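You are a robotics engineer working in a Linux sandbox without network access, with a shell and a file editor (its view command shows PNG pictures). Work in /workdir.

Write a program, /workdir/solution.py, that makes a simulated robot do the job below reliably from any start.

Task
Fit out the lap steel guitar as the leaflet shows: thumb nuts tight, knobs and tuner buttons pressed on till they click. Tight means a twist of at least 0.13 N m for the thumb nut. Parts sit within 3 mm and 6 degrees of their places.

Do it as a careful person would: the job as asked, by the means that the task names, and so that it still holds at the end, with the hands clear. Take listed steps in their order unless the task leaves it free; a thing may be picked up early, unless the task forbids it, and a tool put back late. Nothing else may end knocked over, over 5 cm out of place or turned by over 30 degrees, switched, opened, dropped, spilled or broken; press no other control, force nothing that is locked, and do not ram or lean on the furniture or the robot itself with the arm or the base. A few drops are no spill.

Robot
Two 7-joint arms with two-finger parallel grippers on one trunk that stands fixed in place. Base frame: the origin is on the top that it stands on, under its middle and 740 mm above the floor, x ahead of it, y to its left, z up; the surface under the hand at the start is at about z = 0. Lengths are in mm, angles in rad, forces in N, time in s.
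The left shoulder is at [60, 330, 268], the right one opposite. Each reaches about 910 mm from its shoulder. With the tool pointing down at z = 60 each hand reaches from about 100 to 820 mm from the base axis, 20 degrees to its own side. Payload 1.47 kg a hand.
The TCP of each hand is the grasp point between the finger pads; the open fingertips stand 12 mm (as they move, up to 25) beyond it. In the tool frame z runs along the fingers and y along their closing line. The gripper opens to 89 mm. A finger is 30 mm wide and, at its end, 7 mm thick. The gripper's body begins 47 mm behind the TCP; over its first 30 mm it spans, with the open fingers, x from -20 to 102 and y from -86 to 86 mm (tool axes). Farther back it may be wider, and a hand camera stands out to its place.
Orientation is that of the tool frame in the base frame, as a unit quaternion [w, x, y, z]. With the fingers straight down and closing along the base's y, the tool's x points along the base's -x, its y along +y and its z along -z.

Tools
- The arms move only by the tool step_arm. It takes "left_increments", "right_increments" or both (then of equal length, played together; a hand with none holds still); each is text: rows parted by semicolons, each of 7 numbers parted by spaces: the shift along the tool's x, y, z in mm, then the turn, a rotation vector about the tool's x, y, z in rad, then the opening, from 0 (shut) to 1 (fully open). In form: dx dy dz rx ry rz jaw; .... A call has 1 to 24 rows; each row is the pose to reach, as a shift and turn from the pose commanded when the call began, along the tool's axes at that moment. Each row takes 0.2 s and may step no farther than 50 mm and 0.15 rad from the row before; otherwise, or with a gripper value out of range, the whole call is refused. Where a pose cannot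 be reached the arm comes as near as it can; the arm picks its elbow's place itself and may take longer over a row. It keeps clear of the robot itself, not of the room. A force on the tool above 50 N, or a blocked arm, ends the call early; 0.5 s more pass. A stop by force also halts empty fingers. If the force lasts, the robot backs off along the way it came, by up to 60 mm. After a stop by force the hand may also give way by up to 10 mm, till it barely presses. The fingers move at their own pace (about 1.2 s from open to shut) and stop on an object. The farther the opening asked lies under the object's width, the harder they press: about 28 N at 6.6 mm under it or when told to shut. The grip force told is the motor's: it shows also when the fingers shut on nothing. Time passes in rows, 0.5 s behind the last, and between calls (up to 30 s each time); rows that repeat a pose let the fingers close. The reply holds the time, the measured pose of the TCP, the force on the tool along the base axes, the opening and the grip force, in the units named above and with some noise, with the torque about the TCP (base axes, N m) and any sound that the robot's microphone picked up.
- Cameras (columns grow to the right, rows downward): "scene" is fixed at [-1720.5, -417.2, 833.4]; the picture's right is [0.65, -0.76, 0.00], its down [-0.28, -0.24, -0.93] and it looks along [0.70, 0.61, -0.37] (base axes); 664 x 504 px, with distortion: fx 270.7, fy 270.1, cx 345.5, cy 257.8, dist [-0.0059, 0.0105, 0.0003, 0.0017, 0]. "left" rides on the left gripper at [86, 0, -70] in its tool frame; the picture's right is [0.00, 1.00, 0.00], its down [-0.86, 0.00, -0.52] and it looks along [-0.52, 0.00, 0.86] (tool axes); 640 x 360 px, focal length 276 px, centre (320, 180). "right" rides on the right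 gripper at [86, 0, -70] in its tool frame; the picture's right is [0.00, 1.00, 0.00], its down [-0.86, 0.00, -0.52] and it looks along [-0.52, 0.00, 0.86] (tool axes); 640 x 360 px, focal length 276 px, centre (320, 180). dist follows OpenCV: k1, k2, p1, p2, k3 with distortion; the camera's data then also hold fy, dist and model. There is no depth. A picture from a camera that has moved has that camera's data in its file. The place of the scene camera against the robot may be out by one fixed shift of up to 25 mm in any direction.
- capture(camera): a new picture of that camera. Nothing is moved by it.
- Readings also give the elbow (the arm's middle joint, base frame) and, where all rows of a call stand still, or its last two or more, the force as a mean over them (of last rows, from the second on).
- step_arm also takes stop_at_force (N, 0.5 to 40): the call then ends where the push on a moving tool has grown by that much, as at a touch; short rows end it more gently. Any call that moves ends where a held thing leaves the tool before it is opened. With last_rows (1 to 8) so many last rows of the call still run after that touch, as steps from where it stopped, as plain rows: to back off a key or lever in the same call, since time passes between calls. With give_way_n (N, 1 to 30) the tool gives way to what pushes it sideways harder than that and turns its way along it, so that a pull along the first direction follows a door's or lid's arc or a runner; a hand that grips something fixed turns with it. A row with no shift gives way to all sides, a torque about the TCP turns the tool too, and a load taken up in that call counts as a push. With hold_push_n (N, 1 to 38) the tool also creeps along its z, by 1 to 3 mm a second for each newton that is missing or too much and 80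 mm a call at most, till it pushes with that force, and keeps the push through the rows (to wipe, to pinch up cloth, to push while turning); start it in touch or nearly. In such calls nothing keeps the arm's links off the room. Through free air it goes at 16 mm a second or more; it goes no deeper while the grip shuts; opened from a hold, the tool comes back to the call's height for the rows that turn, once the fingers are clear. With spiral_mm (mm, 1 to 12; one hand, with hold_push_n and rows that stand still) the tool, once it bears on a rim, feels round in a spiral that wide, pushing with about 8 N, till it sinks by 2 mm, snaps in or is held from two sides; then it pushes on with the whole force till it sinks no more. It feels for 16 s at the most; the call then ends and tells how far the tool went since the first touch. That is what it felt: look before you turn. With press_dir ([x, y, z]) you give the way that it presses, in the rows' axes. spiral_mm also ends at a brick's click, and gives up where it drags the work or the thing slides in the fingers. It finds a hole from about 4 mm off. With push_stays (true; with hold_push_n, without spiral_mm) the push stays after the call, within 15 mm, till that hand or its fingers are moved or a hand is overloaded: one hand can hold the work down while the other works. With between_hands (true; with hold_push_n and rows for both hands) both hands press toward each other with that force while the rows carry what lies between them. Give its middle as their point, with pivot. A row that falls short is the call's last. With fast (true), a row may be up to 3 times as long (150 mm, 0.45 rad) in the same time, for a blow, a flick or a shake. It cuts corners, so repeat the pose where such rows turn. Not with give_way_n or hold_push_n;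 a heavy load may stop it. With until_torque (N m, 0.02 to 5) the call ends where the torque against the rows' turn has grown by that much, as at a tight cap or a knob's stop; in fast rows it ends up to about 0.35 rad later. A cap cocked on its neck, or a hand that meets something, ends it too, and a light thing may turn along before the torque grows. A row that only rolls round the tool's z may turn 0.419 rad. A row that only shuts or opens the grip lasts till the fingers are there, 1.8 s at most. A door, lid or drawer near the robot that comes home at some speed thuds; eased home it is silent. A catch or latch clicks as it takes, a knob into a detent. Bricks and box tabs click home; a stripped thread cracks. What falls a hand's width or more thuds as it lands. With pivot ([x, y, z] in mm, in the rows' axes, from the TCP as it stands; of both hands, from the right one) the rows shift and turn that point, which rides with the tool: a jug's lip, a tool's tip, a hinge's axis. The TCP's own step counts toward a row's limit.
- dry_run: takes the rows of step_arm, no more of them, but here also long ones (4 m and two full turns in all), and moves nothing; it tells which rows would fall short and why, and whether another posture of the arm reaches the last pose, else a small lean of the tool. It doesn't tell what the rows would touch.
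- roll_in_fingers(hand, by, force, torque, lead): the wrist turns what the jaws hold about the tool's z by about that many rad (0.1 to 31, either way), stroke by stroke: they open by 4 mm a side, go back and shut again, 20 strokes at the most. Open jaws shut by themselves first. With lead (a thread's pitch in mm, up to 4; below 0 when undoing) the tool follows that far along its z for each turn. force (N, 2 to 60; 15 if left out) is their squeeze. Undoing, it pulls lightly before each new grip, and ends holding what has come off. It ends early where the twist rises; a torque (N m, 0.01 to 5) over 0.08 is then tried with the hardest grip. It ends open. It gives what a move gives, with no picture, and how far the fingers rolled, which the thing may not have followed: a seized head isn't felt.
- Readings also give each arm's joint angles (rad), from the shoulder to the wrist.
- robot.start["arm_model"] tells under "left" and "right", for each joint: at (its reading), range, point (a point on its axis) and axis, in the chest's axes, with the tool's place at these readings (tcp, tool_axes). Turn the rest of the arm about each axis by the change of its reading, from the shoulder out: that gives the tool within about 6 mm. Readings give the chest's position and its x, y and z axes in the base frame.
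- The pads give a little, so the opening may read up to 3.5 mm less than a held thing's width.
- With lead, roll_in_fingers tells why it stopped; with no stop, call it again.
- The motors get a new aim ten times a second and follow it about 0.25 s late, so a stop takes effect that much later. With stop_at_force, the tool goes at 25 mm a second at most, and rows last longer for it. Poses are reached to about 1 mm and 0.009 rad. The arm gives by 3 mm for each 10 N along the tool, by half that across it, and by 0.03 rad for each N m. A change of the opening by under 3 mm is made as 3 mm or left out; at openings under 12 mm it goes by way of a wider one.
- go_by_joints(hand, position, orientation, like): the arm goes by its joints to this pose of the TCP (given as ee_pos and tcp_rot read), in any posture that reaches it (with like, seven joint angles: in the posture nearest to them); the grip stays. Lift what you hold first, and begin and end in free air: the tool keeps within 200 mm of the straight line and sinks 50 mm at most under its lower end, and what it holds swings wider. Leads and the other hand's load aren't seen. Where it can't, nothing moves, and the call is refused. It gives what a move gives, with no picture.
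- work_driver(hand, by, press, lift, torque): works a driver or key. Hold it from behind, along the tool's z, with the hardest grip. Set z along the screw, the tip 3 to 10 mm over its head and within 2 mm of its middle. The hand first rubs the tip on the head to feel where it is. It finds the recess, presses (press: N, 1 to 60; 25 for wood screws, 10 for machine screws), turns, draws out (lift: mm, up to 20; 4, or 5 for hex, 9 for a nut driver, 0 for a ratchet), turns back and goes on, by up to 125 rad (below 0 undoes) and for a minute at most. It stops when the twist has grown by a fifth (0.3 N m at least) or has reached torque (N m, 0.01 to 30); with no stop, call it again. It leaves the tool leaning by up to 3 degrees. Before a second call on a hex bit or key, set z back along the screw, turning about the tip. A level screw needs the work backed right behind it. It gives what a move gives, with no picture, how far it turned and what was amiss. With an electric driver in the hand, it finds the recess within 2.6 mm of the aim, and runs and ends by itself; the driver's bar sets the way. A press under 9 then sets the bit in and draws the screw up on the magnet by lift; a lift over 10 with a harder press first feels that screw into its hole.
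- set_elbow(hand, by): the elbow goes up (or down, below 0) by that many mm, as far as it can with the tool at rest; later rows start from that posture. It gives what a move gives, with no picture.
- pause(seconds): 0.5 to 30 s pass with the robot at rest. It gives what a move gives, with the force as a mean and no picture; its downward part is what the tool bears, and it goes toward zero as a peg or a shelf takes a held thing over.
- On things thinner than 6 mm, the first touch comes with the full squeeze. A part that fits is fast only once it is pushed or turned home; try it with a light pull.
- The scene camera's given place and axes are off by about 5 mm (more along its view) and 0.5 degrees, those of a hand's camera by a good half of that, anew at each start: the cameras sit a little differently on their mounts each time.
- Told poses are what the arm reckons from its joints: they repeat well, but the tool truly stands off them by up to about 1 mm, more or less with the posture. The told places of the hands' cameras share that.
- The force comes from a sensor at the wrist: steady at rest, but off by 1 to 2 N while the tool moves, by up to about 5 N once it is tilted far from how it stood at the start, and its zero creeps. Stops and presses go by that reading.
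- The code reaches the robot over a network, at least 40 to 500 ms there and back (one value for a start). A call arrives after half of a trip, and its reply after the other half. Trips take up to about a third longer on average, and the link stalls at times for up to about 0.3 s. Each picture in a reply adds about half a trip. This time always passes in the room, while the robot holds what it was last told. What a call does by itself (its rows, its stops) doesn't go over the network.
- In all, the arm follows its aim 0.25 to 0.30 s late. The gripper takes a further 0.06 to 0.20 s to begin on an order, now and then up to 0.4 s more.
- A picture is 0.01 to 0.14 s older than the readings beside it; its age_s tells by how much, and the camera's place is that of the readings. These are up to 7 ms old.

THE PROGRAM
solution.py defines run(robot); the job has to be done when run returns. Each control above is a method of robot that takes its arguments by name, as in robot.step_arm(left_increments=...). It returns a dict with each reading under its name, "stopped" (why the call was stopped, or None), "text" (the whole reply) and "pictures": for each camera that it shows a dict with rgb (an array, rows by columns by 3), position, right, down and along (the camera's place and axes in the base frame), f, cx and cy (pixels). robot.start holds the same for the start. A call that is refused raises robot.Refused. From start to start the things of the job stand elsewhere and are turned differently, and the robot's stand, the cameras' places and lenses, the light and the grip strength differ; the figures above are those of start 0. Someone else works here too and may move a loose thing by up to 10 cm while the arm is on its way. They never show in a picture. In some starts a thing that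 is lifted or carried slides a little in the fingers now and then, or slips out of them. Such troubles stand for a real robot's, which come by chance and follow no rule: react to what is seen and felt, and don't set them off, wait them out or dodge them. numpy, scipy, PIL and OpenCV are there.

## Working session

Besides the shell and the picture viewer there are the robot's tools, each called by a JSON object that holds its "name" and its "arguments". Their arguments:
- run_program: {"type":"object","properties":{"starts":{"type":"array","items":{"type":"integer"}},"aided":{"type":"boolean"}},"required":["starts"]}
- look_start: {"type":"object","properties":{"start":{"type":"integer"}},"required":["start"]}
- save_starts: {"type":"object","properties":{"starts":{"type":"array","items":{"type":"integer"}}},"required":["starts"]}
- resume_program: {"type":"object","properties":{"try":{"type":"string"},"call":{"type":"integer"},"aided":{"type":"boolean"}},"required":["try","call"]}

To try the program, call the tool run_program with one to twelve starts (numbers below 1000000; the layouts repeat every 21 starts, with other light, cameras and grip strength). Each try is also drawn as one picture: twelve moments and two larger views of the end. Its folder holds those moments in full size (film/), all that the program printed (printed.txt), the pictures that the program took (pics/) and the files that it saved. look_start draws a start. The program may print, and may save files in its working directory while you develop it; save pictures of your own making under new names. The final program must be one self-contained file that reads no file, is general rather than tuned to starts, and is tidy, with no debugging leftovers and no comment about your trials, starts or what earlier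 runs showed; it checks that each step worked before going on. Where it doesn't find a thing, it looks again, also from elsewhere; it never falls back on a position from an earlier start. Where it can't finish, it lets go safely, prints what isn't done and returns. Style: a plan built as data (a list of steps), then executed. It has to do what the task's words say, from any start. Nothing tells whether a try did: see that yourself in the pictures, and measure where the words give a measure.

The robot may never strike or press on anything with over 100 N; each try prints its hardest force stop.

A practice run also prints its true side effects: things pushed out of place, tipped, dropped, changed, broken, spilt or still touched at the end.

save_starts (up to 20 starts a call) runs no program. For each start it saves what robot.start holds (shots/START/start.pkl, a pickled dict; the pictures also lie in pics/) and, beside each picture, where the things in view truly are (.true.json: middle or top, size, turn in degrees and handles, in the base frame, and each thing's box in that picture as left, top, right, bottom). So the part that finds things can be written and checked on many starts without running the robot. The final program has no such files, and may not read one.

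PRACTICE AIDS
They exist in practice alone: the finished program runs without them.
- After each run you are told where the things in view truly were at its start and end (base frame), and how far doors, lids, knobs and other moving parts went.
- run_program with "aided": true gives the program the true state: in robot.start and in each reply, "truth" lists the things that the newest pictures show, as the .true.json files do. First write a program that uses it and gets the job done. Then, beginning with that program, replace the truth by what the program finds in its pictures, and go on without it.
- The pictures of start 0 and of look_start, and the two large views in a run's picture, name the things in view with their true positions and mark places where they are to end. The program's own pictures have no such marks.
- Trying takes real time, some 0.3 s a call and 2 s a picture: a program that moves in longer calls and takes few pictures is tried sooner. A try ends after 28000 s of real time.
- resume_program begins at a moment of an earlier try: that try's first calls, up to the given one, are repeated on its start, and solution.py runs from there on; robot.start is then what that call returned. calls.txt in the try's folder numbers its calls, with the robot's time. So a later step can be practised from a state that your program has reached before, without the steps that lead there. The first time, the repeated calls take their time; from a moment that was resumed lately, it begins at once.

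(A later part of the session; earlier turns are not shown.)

```bash
cd /workdir; cat src/b_shapes.py; cat src/c_vision.py
```

```text
# ------------------------------------------------------------------------------------------------------ shapes
# A part's origin is the middle of its underside and its x runs along it. The body's y runs toward its head.
# A colour is a range of log(red / green), of log(green / blue) and of log(green), each less that of the table.

CREAM = [(-0.30, -0.10), (-0.35, 0.0), (-0.5, 1.0)]
STEEL = [(-0.35, -0.10), (-0.50, -0.05), (-1.0, 1.0)]
BLACK = [(-0.35, -0.08), (-0.50, -0.08), (-3.0, -0.5)]
BRASS = [(-0.15, 0.14), (0.35, 2.0), (-1.0, 1.0)]
MAROON = [(-0.03, 0.45), (-0.45, -0.03), (-2.0, -0.5)]
SLATE = [(-1.2, -0.35), (-0.9, -0.25), (-1.5, 0.3)]
MAHOGANY = [(0.17, 0.50), (0.10, 0.60), (-0.9, 0.3)]


@dataclass(eq=False)
class Shape:
    name: str
    size: tuple
    colour: list
    edges: list
    solids: list
    repeat: int = 180  # the turn about z after which it looks the same; 0 if it is round
    grip_height: float = 0.0  # the fingertips stay this far above its underside
    stand: np.ndarray = None  # the rest that it is laid out on, if any

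    def __post_init__(self):
        self.edges, self.solids = np.vstack(self.edges), joined(*self.solids)
        self.round = self.repeat == 0
        self.middle = np.array([0, 0, self.size[2] / 2])
        cloud = np.random.default_rng(0).uniform(-0.5, 0.5, (3000, 3)) * self.size + self.middle
        self.core = cloud[distances(self.solids, cloud).min(0) < -1.2][:250]
        self.skin = skin(self.solids, 25)
        first, second = (self.edges[:, i:i + 3] @ [0.53, 0.07, 0.85] > 0 for i in (6, 9))
        self.edges_in_view = np.where(self.edges[:, 12] > 0, first != second, first | second).sum()


def stand(span, width):
    return joined(block(0, 0, 0, 9, span, 9), *[block(end * span / 2, 0, 0, 12, 10, width) for end in (-1, 1)])


def holes(z, radius, xs, mark=0):
    return [ring(x, 0, z, radius, 12, mark=mark) for x in xs]


def fretboard_edges():
    frets = 212.5 - 578.5 * (1 - 2 ** (-np.arange(22) / 12))
    inlays = [(n, 0) for n in (3, 5, 7, 9, 15, 17, 19)] + [(12, -12.8), (12, 12.8)]
    diamond = np.array([[4.7, 0], [0, 10], [-4.7, 0], [0, -10]])
    return [box(410, 58, 0, 6, 6), *holes(6, 3, (162.5, -147.5), DARK),
            *[stripe(x, 6, 54, 2.3, BRIGHT, 13) for x in frets[1:]],
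            *[polygon(diamond + [(frets[n - 1] + frets[n]) / 2, y], 6, BRIGHT, 6) for n, y in inlays]]


def body_edges():
    side = np.array([(48, -380), (60, -378.4), (71, -372.3), (80, -362), (84, -347), (84, -208), (82.3, -192),
                     (78.8, -176), (63.5, -131), (45.7, -80), (40.6, -63), (37.7, -47), (36.6, -30), (34.2, 230),
                     (36.2, 245), (41.3, 268), (44, 283), (43.5, 355), (42.4, 368), (37.4, 377.5), (27, 380)])
    outline = np.vstack([side, side[::-1] * [-1, 1]])
    edges = [line([*a, z], [*b, z], ([b[1] - a[1], a[0] - b[0], 0], face), outline=1, gap=12)
             for a, b in zip(outline, np.roll(outline, -1, 0)) for z, face in ((39.5, UP), (0, -UP))]
    edges += [ring(x, -363.1, 40, 2, 8, mark=DARK) for x in STRINGS]
    edges += [polygon(corners_of(0, -273, 70.9, 22.7), 40), polygon(corners_of(0, 245, 58.6, 8.5), 40)]
    edges += [line([-15, y, 40], [15, y, 40]) for y in (271, 371)]
    edges += [flank(x, y, (2.55, 46), (2.55, 56), 2.5) for x, y in STUDS]
    for x, y in TUNERS:
        edges += [polygon(corners_of(x, y, 17.9, 20.1), 48), flank(x, y, (2.3, 52), (2.3, 57))]
    for x, y in POTS:
        edges += [flank(x, y, (2.85, 45), (2.85, 52), 2), ring(x, y, 56.2, 1.85, 8)]
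    for x, y in DOWELS:
        edges += [ring(x, y, 40, 2.75, 10, ((1, 0), (1, 0))), ring(x, y, 46, 1.85, 8)]
    return edges


STRINGS = range(-25, 26, 10)
DOWELS = [(0, 195), (0, -115)]
STUDS = [(-30, -337), (30, -337)]
POTS = [(64, -217), (64, -277)]
TUNERS = [(x, y) for x in (28, -28) for y in (357, 321, 285)]

BODY = Shape("body", (168, 760, 40), MAHOGANY, body_edges(),
             [block(0, -277, 0, 40, 168, 206, 35), block(0, 90, 0, 40, 73, 580), block(0, 320, 0, 40, 88, 120, 15),
              *[block(side * 36, -136, 0, 40, 54, 160, yaw=side * 19) for side in (-1, 1)],
              *[block(x, y, 40, 48, 18, 20) for x, y in TUNERS], *[post(x, y, 48, 60, 2.4) for x, y in TUNERS],
              *[post(x, y, 40, 60, 2.6) for x, y in STUDS], *[post(x, y, 40, 56, 2.9) for x, y in POTS],
              *[post(x, y, 40, 46, 2.8) for x, y in DOWELS]], repeat=360)
FRETBOARD = Shape("fretboard", (410, 58, 6), BLACK, fretboard_edges(), [block(0, 0, 0, 6, 410, 58)],
                  repeat=360, grip_height=1.2, stand=stand(260, 70))
NUT_BAR = Shape("bone nut bar", (58, 8, 23), CREAM,
                [box(57.7, 7.9, 0.4, 22.8), *[stripe(0.96 * x, 23, 6, 1.1, DARK, 2) for x in STRINGS]],
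                [block(0, 0, 0, 23, 58, 8)], grip_height=16.5)
PICKUP = Shape("pickup", (70, 22, 29), BLACK, [box(69, 21.2, 0.7, 28.4, 3), *holes(29.3, 2.7, STRINGS, BRIGHT)],
               [block(0, 0, 0, 29, 70, 22)], grip_height=17)
PLATE = Shape("control plate", (104, 28, 4), STEEL, [box(103.7, 27.7, 0.3, 3.9, 3), *holes(4, 3.35, (-30, 30))],
              [block(0, 0, 0, 4, 104, 28)], grip_height=0.7, stand=stand(70, 40))
SURROUND = Shape("pickup surround", (88, 42, 9), CREAM,
                 [box(87.7, 41.6, 0.5, 8.85, 3), polygon(corners_of(0, 0, 71.2, 23.4), 8.9, gap=3)],
                 [block(x, 0, 0, 9, 8.5, 42) for x in (-39.75, 39.75)]
                 + [block(0, y, 0, 9, 88, 9.5) for y in (-16.25, 16.25)], grip_height=2)
BRIDGE = Shape("bridge", (84, 26, 17), STEEL,
               [box(83.5, 25.7, 0.2, 12, 3), *holes(12, 3.1, (-30, 30)), polygon(corners_of(0, 0, 38.4, 9.7), 12)],
               [block(0, 0, 0, 12, 84, 26), block(0, 0, 12, 17, 39, 7)], grip_height=3)
THUMB_NUT = Shape("thumb nut", (18, 18, 14), BRASS,
                  [turned((9.05, 0.7), (9.05, 12.4), (8.5, 14)), *holes(14, 2.55, [0], DARK)],
                  [post(0, 0, 0, 14, 9)], repeat=0, grip_height=7)
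KNOB = Shape("control knob", (23, 23, 18), MAROON, [turned((11.45, 0), (11.5, 14.4), (10, 18))],
             [post(0, 0, 0, 18, 11.5)], repeat=0, grip_height=8)
BUTTON = Shape("tuner button", (16, 16, 19), CREAM, [turned((7.5, 0), (8, 4), (8, 15), (6.05, 19))],
               [post(0, 0, 0, 19, 8)], repeat=0, grip_height=8)

BYSTANDERS = [Shape("packet of strings", (110, 110, 18), SLATE, [box(110, 110, 0, 18, 5)], [block(0, 0, 0, 18, 114, 114)]),
              Shape("tin of wax", (90, 90, 32), STEEL, [ring(0, 0, 31.5, 44.5, 60)], [post(0, 0, 0, 33, 46)], repeat=0)]

ROBOT = joined(*[post(60, y, 0, top, radius) for y in (-330, 330) for top, radius in ((330, 49), (9, 63))],
               post(0, 0, 0, 55, 50), post(0, 0, 55, 85, 42), block(-5, 0, 78, 108, 150, 56), post(0, 0, 108, 500, 25))
TABLE = block(0, 0, -50, 0, 3000, 3000)
BACKDROP = solid(pose(100, 0, 0, pitch=28) @ pose(100, 0, 140), [200, 900, 320])  # room left for the leaflet's easel


# ------------------------------------------------------------------------------------------------------ vision


def sample(image, pixels, method=cv2.INTER_LINEAR):
    return cv2.remap(image, pixels.astype("f4"), None, method)


class View:
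    """A picture of a hand camera, prepared for comparing shapes with it."""

    def __init__(self, arm, picture):
        self.arm = arm
        rgb = picture["rgb"].astype("f4")
        self.size = np.array(rgb.shape[1::-1])
        self.focal, self.centre = picture["f"], np.array([picture["cx"], picture["cy"]]) - 0.5
        axes = Rotation.from_matrix(np.array([picture[k] for k in ("right", "down", "along")]).T).as_matrix()
        self.told = frame(axes, picture["position"]) @ inverse(CAMERA)
        self.fingers = finger_solids(arm.opening)
        self.tone = cv2.GaussianBlur(np.sqrt(rgb + 6), (0, 0), 0.6)
        red, green, blue = cv2.split(np.log(cv2.GaussianBlur(rgb, (0, 0), 0.7) + 8))
        self.colour = cv2.merge([red - green, green - blue, green])
        across, down = (cv2.Sobel(self.tone, -1, *order) / 8 for order in ((1, 0), (0, 1)))
        a, b, c = (across ** 2).sum(2), (down ** 2).sum(2), (across * down).sum(2)
        self.grain = cv2.GaussianBlur(cv2.merge([a - b, 2 * c]) / (a + b + 0.1)[..., None], (0, 0), 1.0)

    @property
    def tool(self):
        return shifted(self.told, -self.arm.camera_bias)

    @property
    def camera(self):
        return self.tool @ self.arm.mount

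    def project(self, points):
        local = apply(inverse(self.camera), points)
        return local[..., :2] / np.maximum(local[..., 2:], 1) * self.focal + self.centre

    def pixel_rates(self, points, about):
        """How the pixels of the points move with a shift, and with a turn about the given point: (n, 2, 6)."""
        camera = self.camera
        local = apply(inverse(camera), points)
        shift = (camera[:3, :2].T - (local[:, :2] / local[:, 2:])[..., None] * camera[:3, 2])
        shift *= self.focal / local[:, 2, None, None]
        return np.concatenate([shift, np.cross((points - about)[:, None], shift)], 2)

    def shows(self, points, others):
        """Which points lie in the picture with nothing before them."""
        pixels = self.project(points)
        seen = ((pixels > 6) & (pixels < self.size - 7)).all(1)
        seen[seen] = ~hidden(joined(others, placed(self.tool, self.fingers)), points[seen], self.camera[:3, 3])
        return seen

    def visible(self, edges, others):
        sight = self.camera[:3, 3] - edges[:, :3]
        first, second = (edges[:, 6:9] * sight).sum(1) > 0, (edges[:, 9:12] * sight).sum(1) > 0
        side_on = np.linalg.norm(np.cross(edges[:, 3:6], sight), axis=1) > 0.2 * np.linalg.norm(sight, axis=1)
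        edges = edges[np.where(edges[:, 12] > 0, first != second, first | second) & side_on]
        return edges[self.shows(edges[:, :3], others)]

    def across(self, edges):
        """The pixels of the edge points, and the unit normals of the edges there."""
        pixels = self.project(edges[:, :3])
        way = self.project(edges[:, :3] + 0.1 * edges[:, 3:6]) - pixels
        return pixels, way[:, ::-1] * [-1, 1] / (np.linalg.norm(way, axis=1, keepdims=True) + 1e-12)

    def match(self, edges, reach, about):
        """For each edge point: how far off (px) the picture's edge lies, how clear it is, and the point's rates."""
        if not len(edges):
            return np.zeros(0), np.zeros(0), np.zeros((0, 6))
        pixels, normals = self.across(edges)
        steps = np.arange(-reach - 1, reach + 1.01, 0.25)
        scan = pixels[:, None] + normals[:, None] * steps[:, None]
        along = normals[:, None, ::-1] * [1, -1]
        profile = sum(sample(self.tone, scan + along * side, cv2.INTER_CUBIC) for side in (-0.7, 0, 0.7)) / 3
        change = profile[:, 6:] - profile[:, :-6]
        slope, steps = np.linalg.norm(change, axis=2), steps[4:-4]
        before, here, after = slope[:, :-2], slope[:, 1:-1], slope[:, 2:]
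        peak = (here > before) & (here >= after) & (change[:, 1:-1].sum(2) * edges[:, 13:] >= 0)
        best = np.arange(len(edges)), (peak * here * np.exp(-0.5 * (steps / reach) ** 2)).argmax(1)
        fine = 0.5 * (after[best] - before[best]) / np.maximum(2 * here[best] - before[best] - after[best], 1e-6)
        clear = peak[best] * here[best] ** 2 / (here[best] ** 2 + 0.6 ** 2)
        rates = np.einsum("ni,nij->nj", normals, self.pixel_rates(edges[:, :3], about))
        return steps[best[1]] + 0.25 * np.clip(fine, -1, 1), clear, rates

    def likeness(self, colour):
        """Per pixel, from 0 to 1, how well it agrees with a range of colours told against the table's."""
        low, high = np.array(colour, "f4").T + self.arm.table_colour
        excess = np.maximum(np.maximum(low - self.colour, self.colour - high), 0) / np.float32([0.03, 0.05, 0.15])
        return np.exp(-0.5 * (excess ** 2).sum(2))

    def uncovered(self, others):
        """Per pixel, 1 where neither the fingers nor the given solids are."""
        mask = np.ones(self.size[::-1], "f4")
        for row in joined(others, placed(self.tool, self.fingers)):
            points = skin(row[None], 5 if row[15] else 3)
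            points = points[apply(inverse(self.camera), points)[:, 2] > 10]
            if len(points) > 2:
                cv2.fillConvexPoly(mask, cv2.convexHull(np.int32(self.project(points).round())), 0)
        return mask


@dataclass
class Sighting:
    pose: np.ndarray
    fit: float = 0.0  # the share of the edges in view that the pictures bear out
    share: float = 0.0  # the number of edge points in view, against those of the whole shape
    colour: float = 0.0

    @property
    def score(self):
        return self.fit * min(1.0, self.share / 0.5) * min(1.0, 0.5 + self.colour)


SURE = 0.45  # a sighting with a lower score is not believed
SCATTER = np.vstack([np.zeros(6), np.random.default_rng(0).uniform(-2, 2, (1500, 6))])


def edge_weights(miss, clear, reach):
    return clear / (1 + (miss / (0.2 * reach + 0.1)) ** 2) / 0.5 ** 2


def locate(shape, guess, views, others, spread, axes=np.eye(3)):
    """Lays a shape's edges over the views. `spread` tells how far the guess may be off along and about `axes`."""
    spread = np.multiply(spread, [1, 1, 1] + [math.pi / 180] * 3)
    to_world = np.kron(np.eye(2), axes) * spread
    middle = apply(guess, shape.middle)

    agreement, count = np.zeros(len(SCATTER)), 0
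    for view in views:
        edges = view.visible(moved(guess, shape.edges), others)
        edges = edges[::len(edges) // 160 + 1]
        if len(edges):
            pixels, (nx, ny) = view.across(edges)[0], view.across(edges)[1].T
            moves = np.moveaxis(view.pixel_rates(edges[:, :3], middle) @ to_world @ SCATTER.T, 2, 0)
            grain = sample(view.grain, pixels + moves)
            agreement += grain[..., 0] @ (nx * nx - ny * ny) + grain[..., 1] @ (2 * nx * ny)
            count += len(edges)
    if count < 12:
        return Sighting(guess)
    x = SCATTER[np.argmax(agreement / count - 0.004 * (SCATTER ** 2).sum(1))].copy()

    for reach in (3, 2.5, 2, 1.5, 1.5):
        T = nudged(guess, to_world @ x, middle)
        if reach > 2:
            seen = [view.visible(moved(T, shape.edges), others) for view in views]
            seen = [moved(inverse(T), edges) for edges in seen]
        found = [view.match(moved(T, edges), reach, apply(T, shape.middle)) for view, edges in zip(views, seen)]
        miss, clear, rates = (np.concatenate(column) for column in zip(*found))
        rates, step = rates @ to_world, np.zeros(6)
        for _ in range(4):
            weights = edge_weights(miss - rates @ step, clear, reach) * min(1, 60 / (len(miss) + 1))
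            step = np.linalg.solve(rates.T @ (weights[:, None] * rates) + np.eye(6), rates.T @ (weights * miss) - x)
        x += step
    T = nudged(guess, to_world @ x, middle)
    fit = (clear * np.exp(-0.5 * ((miss - rates @ step) / 0.7) ** 2)).sum() / max(len(miss), 1)
    return Sighting(T, fit, len(miss) / shape.edges_in_view, colour_match(shape, T, views, others))


def top_layer(shape, T):
    """Points just under the surface that is up when the shape lies at T."""
    points = apply(T, shape.core)
    return points[np.argsort(-points[:, 2])[:50]]


def colour_match(shape, T, views, others):
    """How well the pictures have the shape's colour where it would be."""
    points, values = top_layer(shape, T), [np.zeros(0)]
    for view in views:
        seen = points[view.shows(points, others)]
        if len(seen):
            values.append(sample(view.likeness(shape.colour), view.project(seen)[None])[0])
    values = np.concatenate(values)
    return values.sum() / max(len(values), 1)


def patches(shape, rest, views, masks, area, count):
    """Where in the area (x0, y0, x1, y1) the colour has the outline of the shape when that lies as `rest`."""
    step = max(1.5, shape.size[0] / 130, shape.size[1] / 130)
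    middle = np.r_[apply(rest, shape.middle)[:2], np.median(top_layer(shape, rest)[:, 2])]
    grid = np.stack(np.meshgrid(np.arange(area[0], area[2], step), np.arange(area[1], area[3], step), middle[2] + 2), -1)
    grid = grid[:, :, 0]
    evidence, weight = 0, 0.3
    for view, mask in zip(views, masks):
        pixels = view.project(grid)
        evidence, weight = evidence + sample(view.likeness(shape.colour) * mask, pixels), weight + sample(mask, pixels)
    evidence = evidence / weight

    length = max(shape.size)
    ticks = np.arange(-(length / 2 + 20) // step, (length / 2 + 20) // step + 2) * step
    ticks -= ticks.mean()
    disc = np.stack(np.meshgrid(ticks, ticks, middle[2]), -1)[:, :, 0]
    gap = distances(placed(shifted(rest, [-middle[0], -middle[1], 0]), shape.solids), disc.reshape(-1, 3)).min(0)
    inside, around = gap < 0, (gap > 4) & (gap < 10 + 2 * step)
    stencil = (inside / inside.sum() - 0.7 * around / around.sum()).reshape(disc.shape[:2]).astype("f4")
    upright = abs(rest[2, 2]) > 0.9
    turns = [0] if shape.round and upright else np.arange(0, 360 if shape is BODY else 180, max(1.5, 250 / length))
    best, yaws = np.full(evidence.shape, -1.0, "f4"), np.zeros(evidence.shape)
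    for yaw in turns:
        turn = cv2.getRotationMatrix2D(((len(ticks) - 1) / 2,) * 2, -yaw, 1)
        score = cv2.filter2D(evidence, -1, cv2.warpAffine(stencil, turn, stencil.shape), borderType=cv2.BORDER_CONSTANT)
        yaws[score > best] = yaw
        best = np.maximum(best, score)

    guesses = []
    while len(guesses) < count and best.max() > 0.12:
        row, column = np.unravel_index(best.argmax(), best.shape)
        guess = pose(*grid[row, column, :2], 0, yaws[row, column]) @ shifted(rest, [-middle[0], -middle[1], 0])
        guesses.append(guess)
        cv2.circle(best, (int(column), int(row)), int(max(10, min(shape.size[:2]) / 2) / step), -1, -1)
    return guesses


def lying_spread(shape, doubt):
    """The spread of a guess for a shape that lies flat and may be off by about `doubt` mm."""
    return [doubt, doubt, 0.05, 0.01, 0.01, 0.01 if shape.round else min(6.0, 120 * doubt / max(shape.size))]


def find(shape, views, others, area, rests, count=1, hints=()):
    """The best sightings of a shape in the area, where it may lie as any of `rests`, or near any of `hints`."""
    masks = [view.uncovered(others) for view in views]
    guesses = [guess for rest in rests for guess in patches(shape, rest, views, masks, area, count + 3)]
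    if shape.repeat == 360:
        guesses += [guess @ pose(yaw=180) for guess in guesses]
    sightings = []
    for guess in [*hints, *guesses]:
        sighting = locate(shape, guess, views, others, lying_spread(shape, 2 + max(shape.size) / 80))
        sightings.append(locate(shape, sighting.pose, views, others, lying_spread(shape, 1.5)))
    kept = []
    for sighting in sorted(sightings, key=lambda s: -s.score):
        taken = joined(others, *[placed(other.pose, shape.solids) for other in kept])
        if len(kept) < count and sighting.score > SURE and clearance(taken, apply(sighting.pose, shape.core)) > -0.5:
            kept.append(sighting)
    return kept


def calibrate(body, T, views, others, doubt):
    """Finds the body and the true place of each camera on its hand together, from views of it from many sides."""
    arms = list({view.arm.side: view.arm for view in views}.values())
    spread = np.r_[[10, 10, 0.02, 1e-5, 1e-5, 0.05], np.tile([3, 3, 5, 0.005, 0.005, 0.005], len(arms))]
    normal, pull = np.diag(spread ** -2.0), np.zeros(len(spread))
    for view in views:
        alone = locate(body, T, [view], others, [doubt] * 3 + [0.1, 0.1, 0.3])
        if alone.fit < 0.3:
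            continue
        camera = view.camera
        edges = view.visible(moved(alone.pose, body.edges), others)
        miss, clear, rates = view.match(edges, 1.5, camera[:3, 3])
        weights = edge_weights(miss, clear, 1.5)
        pixels, normals = view.across(edges)
        miss += ((pixels - view.project(apply(T @ inverse(alone.pose), edges[:, :3]))) * normals).sum(1)
        wobble = np.diag([0.3 ** -2] * 3 + [0.001 ** -2] * 3)
        known = rates.T @ (weights[:, None] * rates)
        keep = wobble @ np.linalg.inv(known + wobble)
        effect, at = np.zeros((6, len(spread))), 6 + 6 * arms.index(view.arm)
        effect[:, :6] = np.eye(6)
        effect[:3, 3:6] = np.cross(np.eye(3), camera[:3, 3] - T[:3, 3]).T
        effect[:, at:at + 6] = -np.kron(np.eye(2), camera[:3, :3])
        normal += effect.T @ keep @ known @ effect
        pull += effect.T @ keep @ rates.T @ (weights * miss)
    step = np.linalg.solve(normal, pull)
    for arm, change in zip(arms, step[6:].reshape(-1, 6)):
        arm.mount = arm.mount @ nudged(np.eye(4), change, np.zeros(3))
    return nudged(T, step[:6], T[:3, 3])
```

```bash
cd /workdir; cat src/d_arm.py; cat src/e_planner.py
```

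```text
# -------------------------------------------------------------------------------------------------------- arms

STIFFNESS = 2.3  # N for each mm that the tool is commanded into a surface below it


class Trouble(Exception):
    """Something went wrong in a way that a fresh look and another try may mend."""


class Chain:
    """The joints of one arm, as the robot describes them at the start."""

    def __init__(self, start, side):
        model = start["arm_model"][side]
        chest = frame(np.array(start["chest axes"]).T, start["chest position"])
        self.sign = 1 if side == "right" else -1
        self.zero, (self.low, self.high) = np.array(model["at"]), np.array(model["range"]).T
        self.points, self.axes = apply(chest, model["point"]), np.array(model["axis"]) @ chest[:3, :3].T
        self.tool = chest @ frame(Rotation.from_matrix(np.array(model["tool_axes"]).T).as_matrix(), model["tcp"])
        self.shoulder = self.points[0]

    def forward(self, joints):
        """The tool's pose, and for each joint a point on its axis and the axis."""
        T, points, axes = np.eye(4), [], []
        turns = Rotation.from_rotvec(self.axes * (joints - self.zero)[:, None]).as_matrix()
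        for point, axis, turn in zip(self.points, self.axes, turns):
            points.append(T[:3, :3] @ point + T[:3, 3])
            axes.append(T[:3, :3] @ axis)
            T = T @ frame(turn, point - turn @ point)
        return T @ self.tool, np.array(points), np.array(axes)

    def posture(self, tool):
        """Elbow-up joint angles (rad) for a tool pose, with the elbow swung aside only if need be; or None."""
        wrist = apply(tool, [0, 0, -247]) - self.shoulder
        if not 160 < np.linalg.norm(wrist) < 700:
            return None
        bearing = self.sign * math.atan2(wrist[1], wrist[0])
        roll = bearing - self.sign * math.radians(yaw_of(tool))
        for swing in (0, 0.25, -0.25, 0.45, -0.45):
            joints = self.solve(tool, np.array([bearing - 0.8 * swing, -0.2, swing, 2.2, 0, 1.1, roll]))
            if joints is not None and (joints > self.low + 0.08).all() and (joints < self.high - 0.03).all():
                return joints
        return None

    def solve(self, tool, joints):
        for _ in range(20):
            T, points, axes = self.forward(joints)
            error = np.r_[(tool[:3, 3] - T[:3, 3]) / 300, rotation_rad(tool @ inverse(T))]
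            if np.abs(error).max() < 1e-3:
                joints[6] = (joints[6] + np.pi) % (2 * np.pi) - np.pi
                return joints
            rates = np.vstack([np.cross(axes, T[:3, 3] - points).T / 300, axes.T]) * [1, 1, 0, 1, 1, 1, 1]
            step = rates.T @ np.linalg.solve(rates @ rates.T + 1e-3 * np.eye(6), error)
            joints = joints + step * min(1, 0.5 / np.abs(step).max())
        return None


class Arm:
    """One arm with its hand and camera. Moves are given in the base frame, and start from the measured pose."""

    def __init__(self, robot, side):
        self.robot, self.side, self.chain = robot, side, Chain(robot.start, side)
        self.outward = -self.chain.sign
        self.mount, self.table_colour = CAMERA, None
        self.camera_bias, self.bias_samples = np.zeros(3), []
        self.load, self.parked, self.clicked = None, False, False
        self.read(robot.start)
        self.jaw = self.opening

    def read(self, reply):
        w, x, y, z = reply[f"{self.side}_tcp_rot"]
        self.pose = frame(Rotation.from_quat([x, y, z, w]).as_matrix(), reply[f"{self.side}_ee_pos"])
        self.joints = np.array(reply[f"{self.side}_joint angles"], float)
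        self.opening = float(reply[f"{self.side}_opening"])
        self.force = np.array(reply[f"{self.side}_wrist_force"], float)
        self.time = reply["time"]

    def call(self, control, **arguments):
        try:
            reply = getattr(self.robot, control)(**arguments)
        except self.robot.Refused as refusal:
            raise Trouble(f"{control} was refused: {refusal}") from None
        if reply.get(f"{self.side}_ee_pos") is not None:
            self.read(reply)
        sounds = " ".join(row for row in reply["text"].splitlines() if row.startswith("heard"))
        self.clicked = self.clicked or "snap" in sounds or "click" in sounds
        return reply

    def rows(self, poses):
        steps = [inverse(self.pose) @ T for T in poses]
        text = ";".join(" ".join(f"{v:.4f}" for v in (*T[:3, 3], *rotation_rad(T), self.jaw / FULL_OPENING))
                        for T in steps)
        return {f"{self.side}_increments": text}

    def follow(self, poses, **options):
        """Runs through the poses. Tells whether it got to the end without a stop."""
        reply = self.call("step_arm", **self.rows(poses[:24]), **options)
        if "out of reach" in reply["text"]:
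            raise Trouble("a pose was out of reach")
        return not reply["stopped"] and (len(poses) <= 24 or self.follow(poses[24:], **options))

    def move(self, goal, step=30.0, **options):
        return self.follow(straight(self.pose, goal, step), **options)

    def shift(self, by, step=30.0, **options):
        return self.move(shifted(self.pose, by), step, **options)

    def reaches(self, goal):
        return "every row" in self.call("dry_run", **self.rows(straight(self.pose, goal, 12.0)[-24:]))["text"]

    def set_jaw(self, opening):
        opening = min(opening, FULL_OPENING)
        if abs(opening - self.jaw) > 1:
            self.jaw = opening
            self.follow([self.pose])

    def go(self, goal, joints):
        x, y, z, w = Rotation.from_matrix(goal[:3, :3]).as_quat().tolist()
        self.parked = False
        reply = self.call("go_by_joints", hand=self.side, position=goal[:3, 3].tolist(), orientation=[w, x, y, z],
                          like=joints.tolist())
        if reply["stopped"]:
            raise Trouble(f"a move was stopped: {reply['stopped']}")

    def look(self):
        view = View(self, self.call("capture", camera=self.side)["pictures"][self.side])
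        self.bias_samples.append(view.told[:3, 3] - self.pose[:3, 3])
        self.camera_bias = np.median(self.bias_samples[:7], 0)
        self.pose = view.tool
        return view


def straight(start, goal, step):
    """Poses on the straight way from start to goal, at most `step` mm and 0.14 rad apart."""
    change = np.r_[goal[:3, 3] - start[:3, 3], rotation_rad(goal @ inverse(start))]
    count = max(1, math.ceil(np.linalg.norm(change[:3]) / step), math.ceil(np.linalg.norm(change[3:]) / 0.14))
    return [nudged(start, change * (i + 1) / count, start[:3, 3]) for i in range(count)]


# ---------------------------------------------------------------------------------------------------- planning

CLEAR_HEIGHT = 76.0  # what travels, fingers or part, stays this high: above all that stands on the body
NO_WAY = math.inf


@dataclass(eq=False)
class Part:
    shape: Shape
    pose: np.ndarray

    @property
    def solids(self):
        return placed(self.pose, self.shape.solids)


@dataclass(eq=False)
class Grip:
    arm: Arm
    part: Part
    hold: np.ndarray  # the tool's pose in the part's frame
    width: float
    lean: float
    cost: float
    opening: float = 0.0

    @property
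    def tool(self):
        return self.part.pose @ self.hold

    @property
    def way(self):
        """The direction in which the hand backs away; a leaning hand has to come in from its side."""
        return pose(yaw=yaw_of(self.tool), pitch=1.4 * self.lean)[:3, 2]

    @property
    def start(self):
        """The pose from which the hand sets in."""
        lowest = apply(self.tool, finger_skin(round(self.opening)))[:, 2].min()
        return shifted(self.tool, self.way * max(CLEAR_HEIGHT - lowest, 30) / self.way[2])


def alike(shape, T):
    """All the poses in which the shape is the same as at T."""
    return [T @ pose(yaw=yaw) for yaw in range(0, 360, shape.repeat or 15)]


def above(T, hold):
    """The tool's pose that keeps a held part clear above the pose T."""
    return shifted(T, UP * max(CLEAR_HEIGHT - T[2, 3], 15)) @ hold


def possible_grips(arm, part):
    shape = part.shape
    length, width, height = shape.size
    if shape.round:
        sides = [(turn, width, 0, 0) for turn in range(0, 360, 15)]
    else:
        sides = [(turn, width, share * length, abs(share) * length / 5)
                 for turn in (0, 180) for share in (0, 0.1, -0.1, 0.2, -0.2, 0.3, -0.3)]
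        sides += [(turn, length, 0, 4) for turn in (90, 270) if length < FULL_OPENING - 4]
    for turn, span, offset, cost in sides:
        for lean in (0, 15, 25, 35) if shape.round else (0, 10, -10, 20, -20, 30):
            corner = FINGER_HALF_WIDTH * math.sin(math.radians(abs(lean)))
            if shape.round:
                tips = pose(z=max(shape.grip_height, corner + 1), yaw=turn)
            else:
                tips = pose(offset, 0, shape.grip_height + corner, turn) @ pose(x=-6 * np.sign(lean))
            hold = tips @ tool_pose(0, 0, 0, 0, lean) @ pose(z=-fingertip(span))
            yield Grip(arm, part, hold, span, lean, cost + abs(lean) * (0.1 if shape.round else 0.2 + 2 / height))


def posture_cost(arm, tool):
    joints = arm.chain.posture(tool)
    if joints is None:
        return NO_WAY
    points = arm.chain.forward(joints)[1]
    forearm = np.linspace(points[3], points[5], 8)
    if clearance(ROBOT, forearm[2:], 60) < 55:
        return NO_WAY
    reach = np.linalg.norm(points[5] - points[0])
    return 6 * abs(joints[2]) + 0.5 * abs(joints[6]) + 4 * max(0, abs(joints[6]) - 2.5) + max(0, reach - 450) / 40


def room_cost(tool, start, opening, obstacles):
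    """How tight it gets for the hand on the straight way from `start` to `tool`."""
    fingers, palm = apply(tool, finger_skin(round(opening))), apply(tool, PALM_SKIN)
    beside = obstacles[tops(obstacles) > fingers[:, 2].min() - 0.3]
    back, room = start[:3, 3] - tool[:3, 3], 8.0
    for share in (0, 0.1, 0.25, 0.5, 1):
        room = min(room, clearance(beside, fingers + share * back, 8), clearance(ROBOT, fingers + share * back, 13) - 5,
                   clearance(joined(obstacles, TABLE), palm + share * back, 13) - 5)
        if room < 1.2:
            return NO_WAY
    return 0.15 * (8 - room) ** 2


def pick_cost(grip, obstacles):
    """The cost of taking the part with this grip. Sets the grip's opening to the best one."""
    grip.opening = min(grip.width + 16, FULL_OPENING)
    cost = posture_cost(grip.arm, grip.tool)
    if cost == NO_WAY:
        return cost
    start = grip.start
    cost += 0.5 * posture_cost(grip.arm, start)
    cost += 5 * hidden(obstacles, top_layer(grip.part.shape, grip.part.pose), (start @ CAMERA)[:3, 3]).mean()
    options = [(room_cost(grip.tool, start, opening, obstacles) + extra, opening)
               for opening, extra in ((grip.opening, 0), (min(grip.width + 9, FULL_OPENING), 2))]
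    extra, grip.opening = min(options)
    return cost + extra


def placing(grip, poses, obstacles):
    """The cost of the best of the poses for the part to be set down in, and that pose."""
    options = sorted((posture_cost(grip.arm, T @ grip.hold), i) for i, T in enumerate(poses))
    best = NO_WAY, None
    for cost, i in options:
        if cost >= best[0]:
            break
        start = above(poses[i], grip.hold)
        cost += room_cost(poses[i] @ grip.hold, start, min(grip.width + 8, FULL_OPENING), obstacles)
        if cost < best[0] and grip.arm.chain.posture(start) is not None:
            best = cost, poses[i]
    return best


def best_grip(grips, seat, obstacles, detour):
    """The cheapest of the grips on one part, and the pose in which it takes the part to its seat.

    The pose is None if the part has to be set down and taken anew first, which costs `detour` more.
    """
    best, seatings = (NO_WAY, None, None), {}
    for grip in sorted(grips, key=lambda g: g.cost):
        if grip.cost >= best[0]:
            break
        shape = grip.part.shape
        kind = grip.arm if shape.round else grip
        if shape.round and grip.lean:
            onward, goal = NO_WAY, None
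        else:
            if kind not in seatings:
                seatings[kind] = (*placing(grip, alike(shape, seat), obstacles), grip.hold)
            onward, goal, hold = seatings[kind]
            goal = goal if goal is None else goal @ hold @ inverse(grip.hold)
        if onward > detour:
            onward, goal = detour, None
        if grip.cost + onward < best[0]:
            cost = grip.cost + onward + pick_cost(grip, obstacles)
            best = (cost, grip, goal) if cost < best[0] else best
    return best


def free_spot(grip, arms, seat, obstacles, area):
    """A pose on the table where this grip can leave the part, and from which a hand can take it to its seat."""
    shape = grip.part.shape
    spots = [pose(x, y, 0, yaw) for x in np.arange(area[0], area[2], 25) for y in np.arange(area[1], area[3], 25)
             for yaw in ([0] if shape.round else range(0, 360, 45))]
    spine = np.linspace(-0.5, 0.5, 5)[:, None] * [shape.size[0] - shape.size[1], 0, 0] + [0, 0, 5]

    def dislike(spot):
        room = distances(obstacles, apply(spot, spine)).min() - shape.size[1] / 2
        cramped = sum(max(230 - math.dist(spot[:2, 3], arm.chain.shoulder[:2]), 0) for arm in arms)
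        way = math.dist(spot[:2, 3], grip.part.pose[:2, 3]) + math.dist(spot[:2, 3], seat[:2, 3])
        return NO_WAY if room < 10 else way + 40 * max(40 - room, 0) + 10 * cramped

    best, tried = (NO_WAY, None), 0
    for rank, i in sorted((dislike(spot), i) for i, spot in enumerate(spots))[:400]:
        if rank == NO_WAY or best[0] < 5 + tried / 2 or tried > 40:
            break
        cost, goal = placing(grip, alike(shape, spots[i]) if shape.round else [spots[i]], obstacles)
        if cost < best[0]:
            upright = [g for arm in arms for g in possible_grips(arm, Part(shape, goal)) if g.cost < 0.5]
            cost += best_grip(upright, seat, obstacles, NO_WAY)[0]
            best, tried = (cost, goal) if cost < best[0] else best, tried + 1
    return best[1]


def route(arm, goal, obstacles):
    """Stops, as (pose, joint angles), that bring the hand and its load to the goal without touching anything."""
    points = [finger_skin(round(arm.opening))[::3], PALM_SKIN[::2]]
    if arm.load:
        points.append(apply(inverse(arm.load.hold), arm.load.part.shape.skin[::5]))
    points = np.vstack(points)
    front = tool_pose(320, arm.outward * 220, 220, 0)
    ends = min(clearance(obstacles, apply(T, points)) for T in (arm.pose, goal))
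    for rises in ((), (0, 45), (45, 0), (45, 45), (110, 110), (45, None, 45), (110, None, 110)):
        bases = (arm.pose, front, goal) if None in rises else (arm.pose, goal)
        stops = [T if rise is None else shifted(T, rise * UP) for T, rise in zip(bases, rises) if rise != 0] + [goal]
        postures = [arm.chain.posture(T) for T in stops]
        if any(joints is None for joints in postures):
            continue
        path = [joints for a, b in zip([arm.joints] + postures, postures)
                for joints in np.linspace(a, b, 3 + int(np.abs(b - a).max() / 0.07))[1:-1]]
        if all(clearance(obstacles, apply(arm.chain.forward(joints)[0], points)) > min(7, ends - 2) for joints in path):
            return list(zip(stops, postures))
    raise Trouble("there is no clear way for the hand")
```

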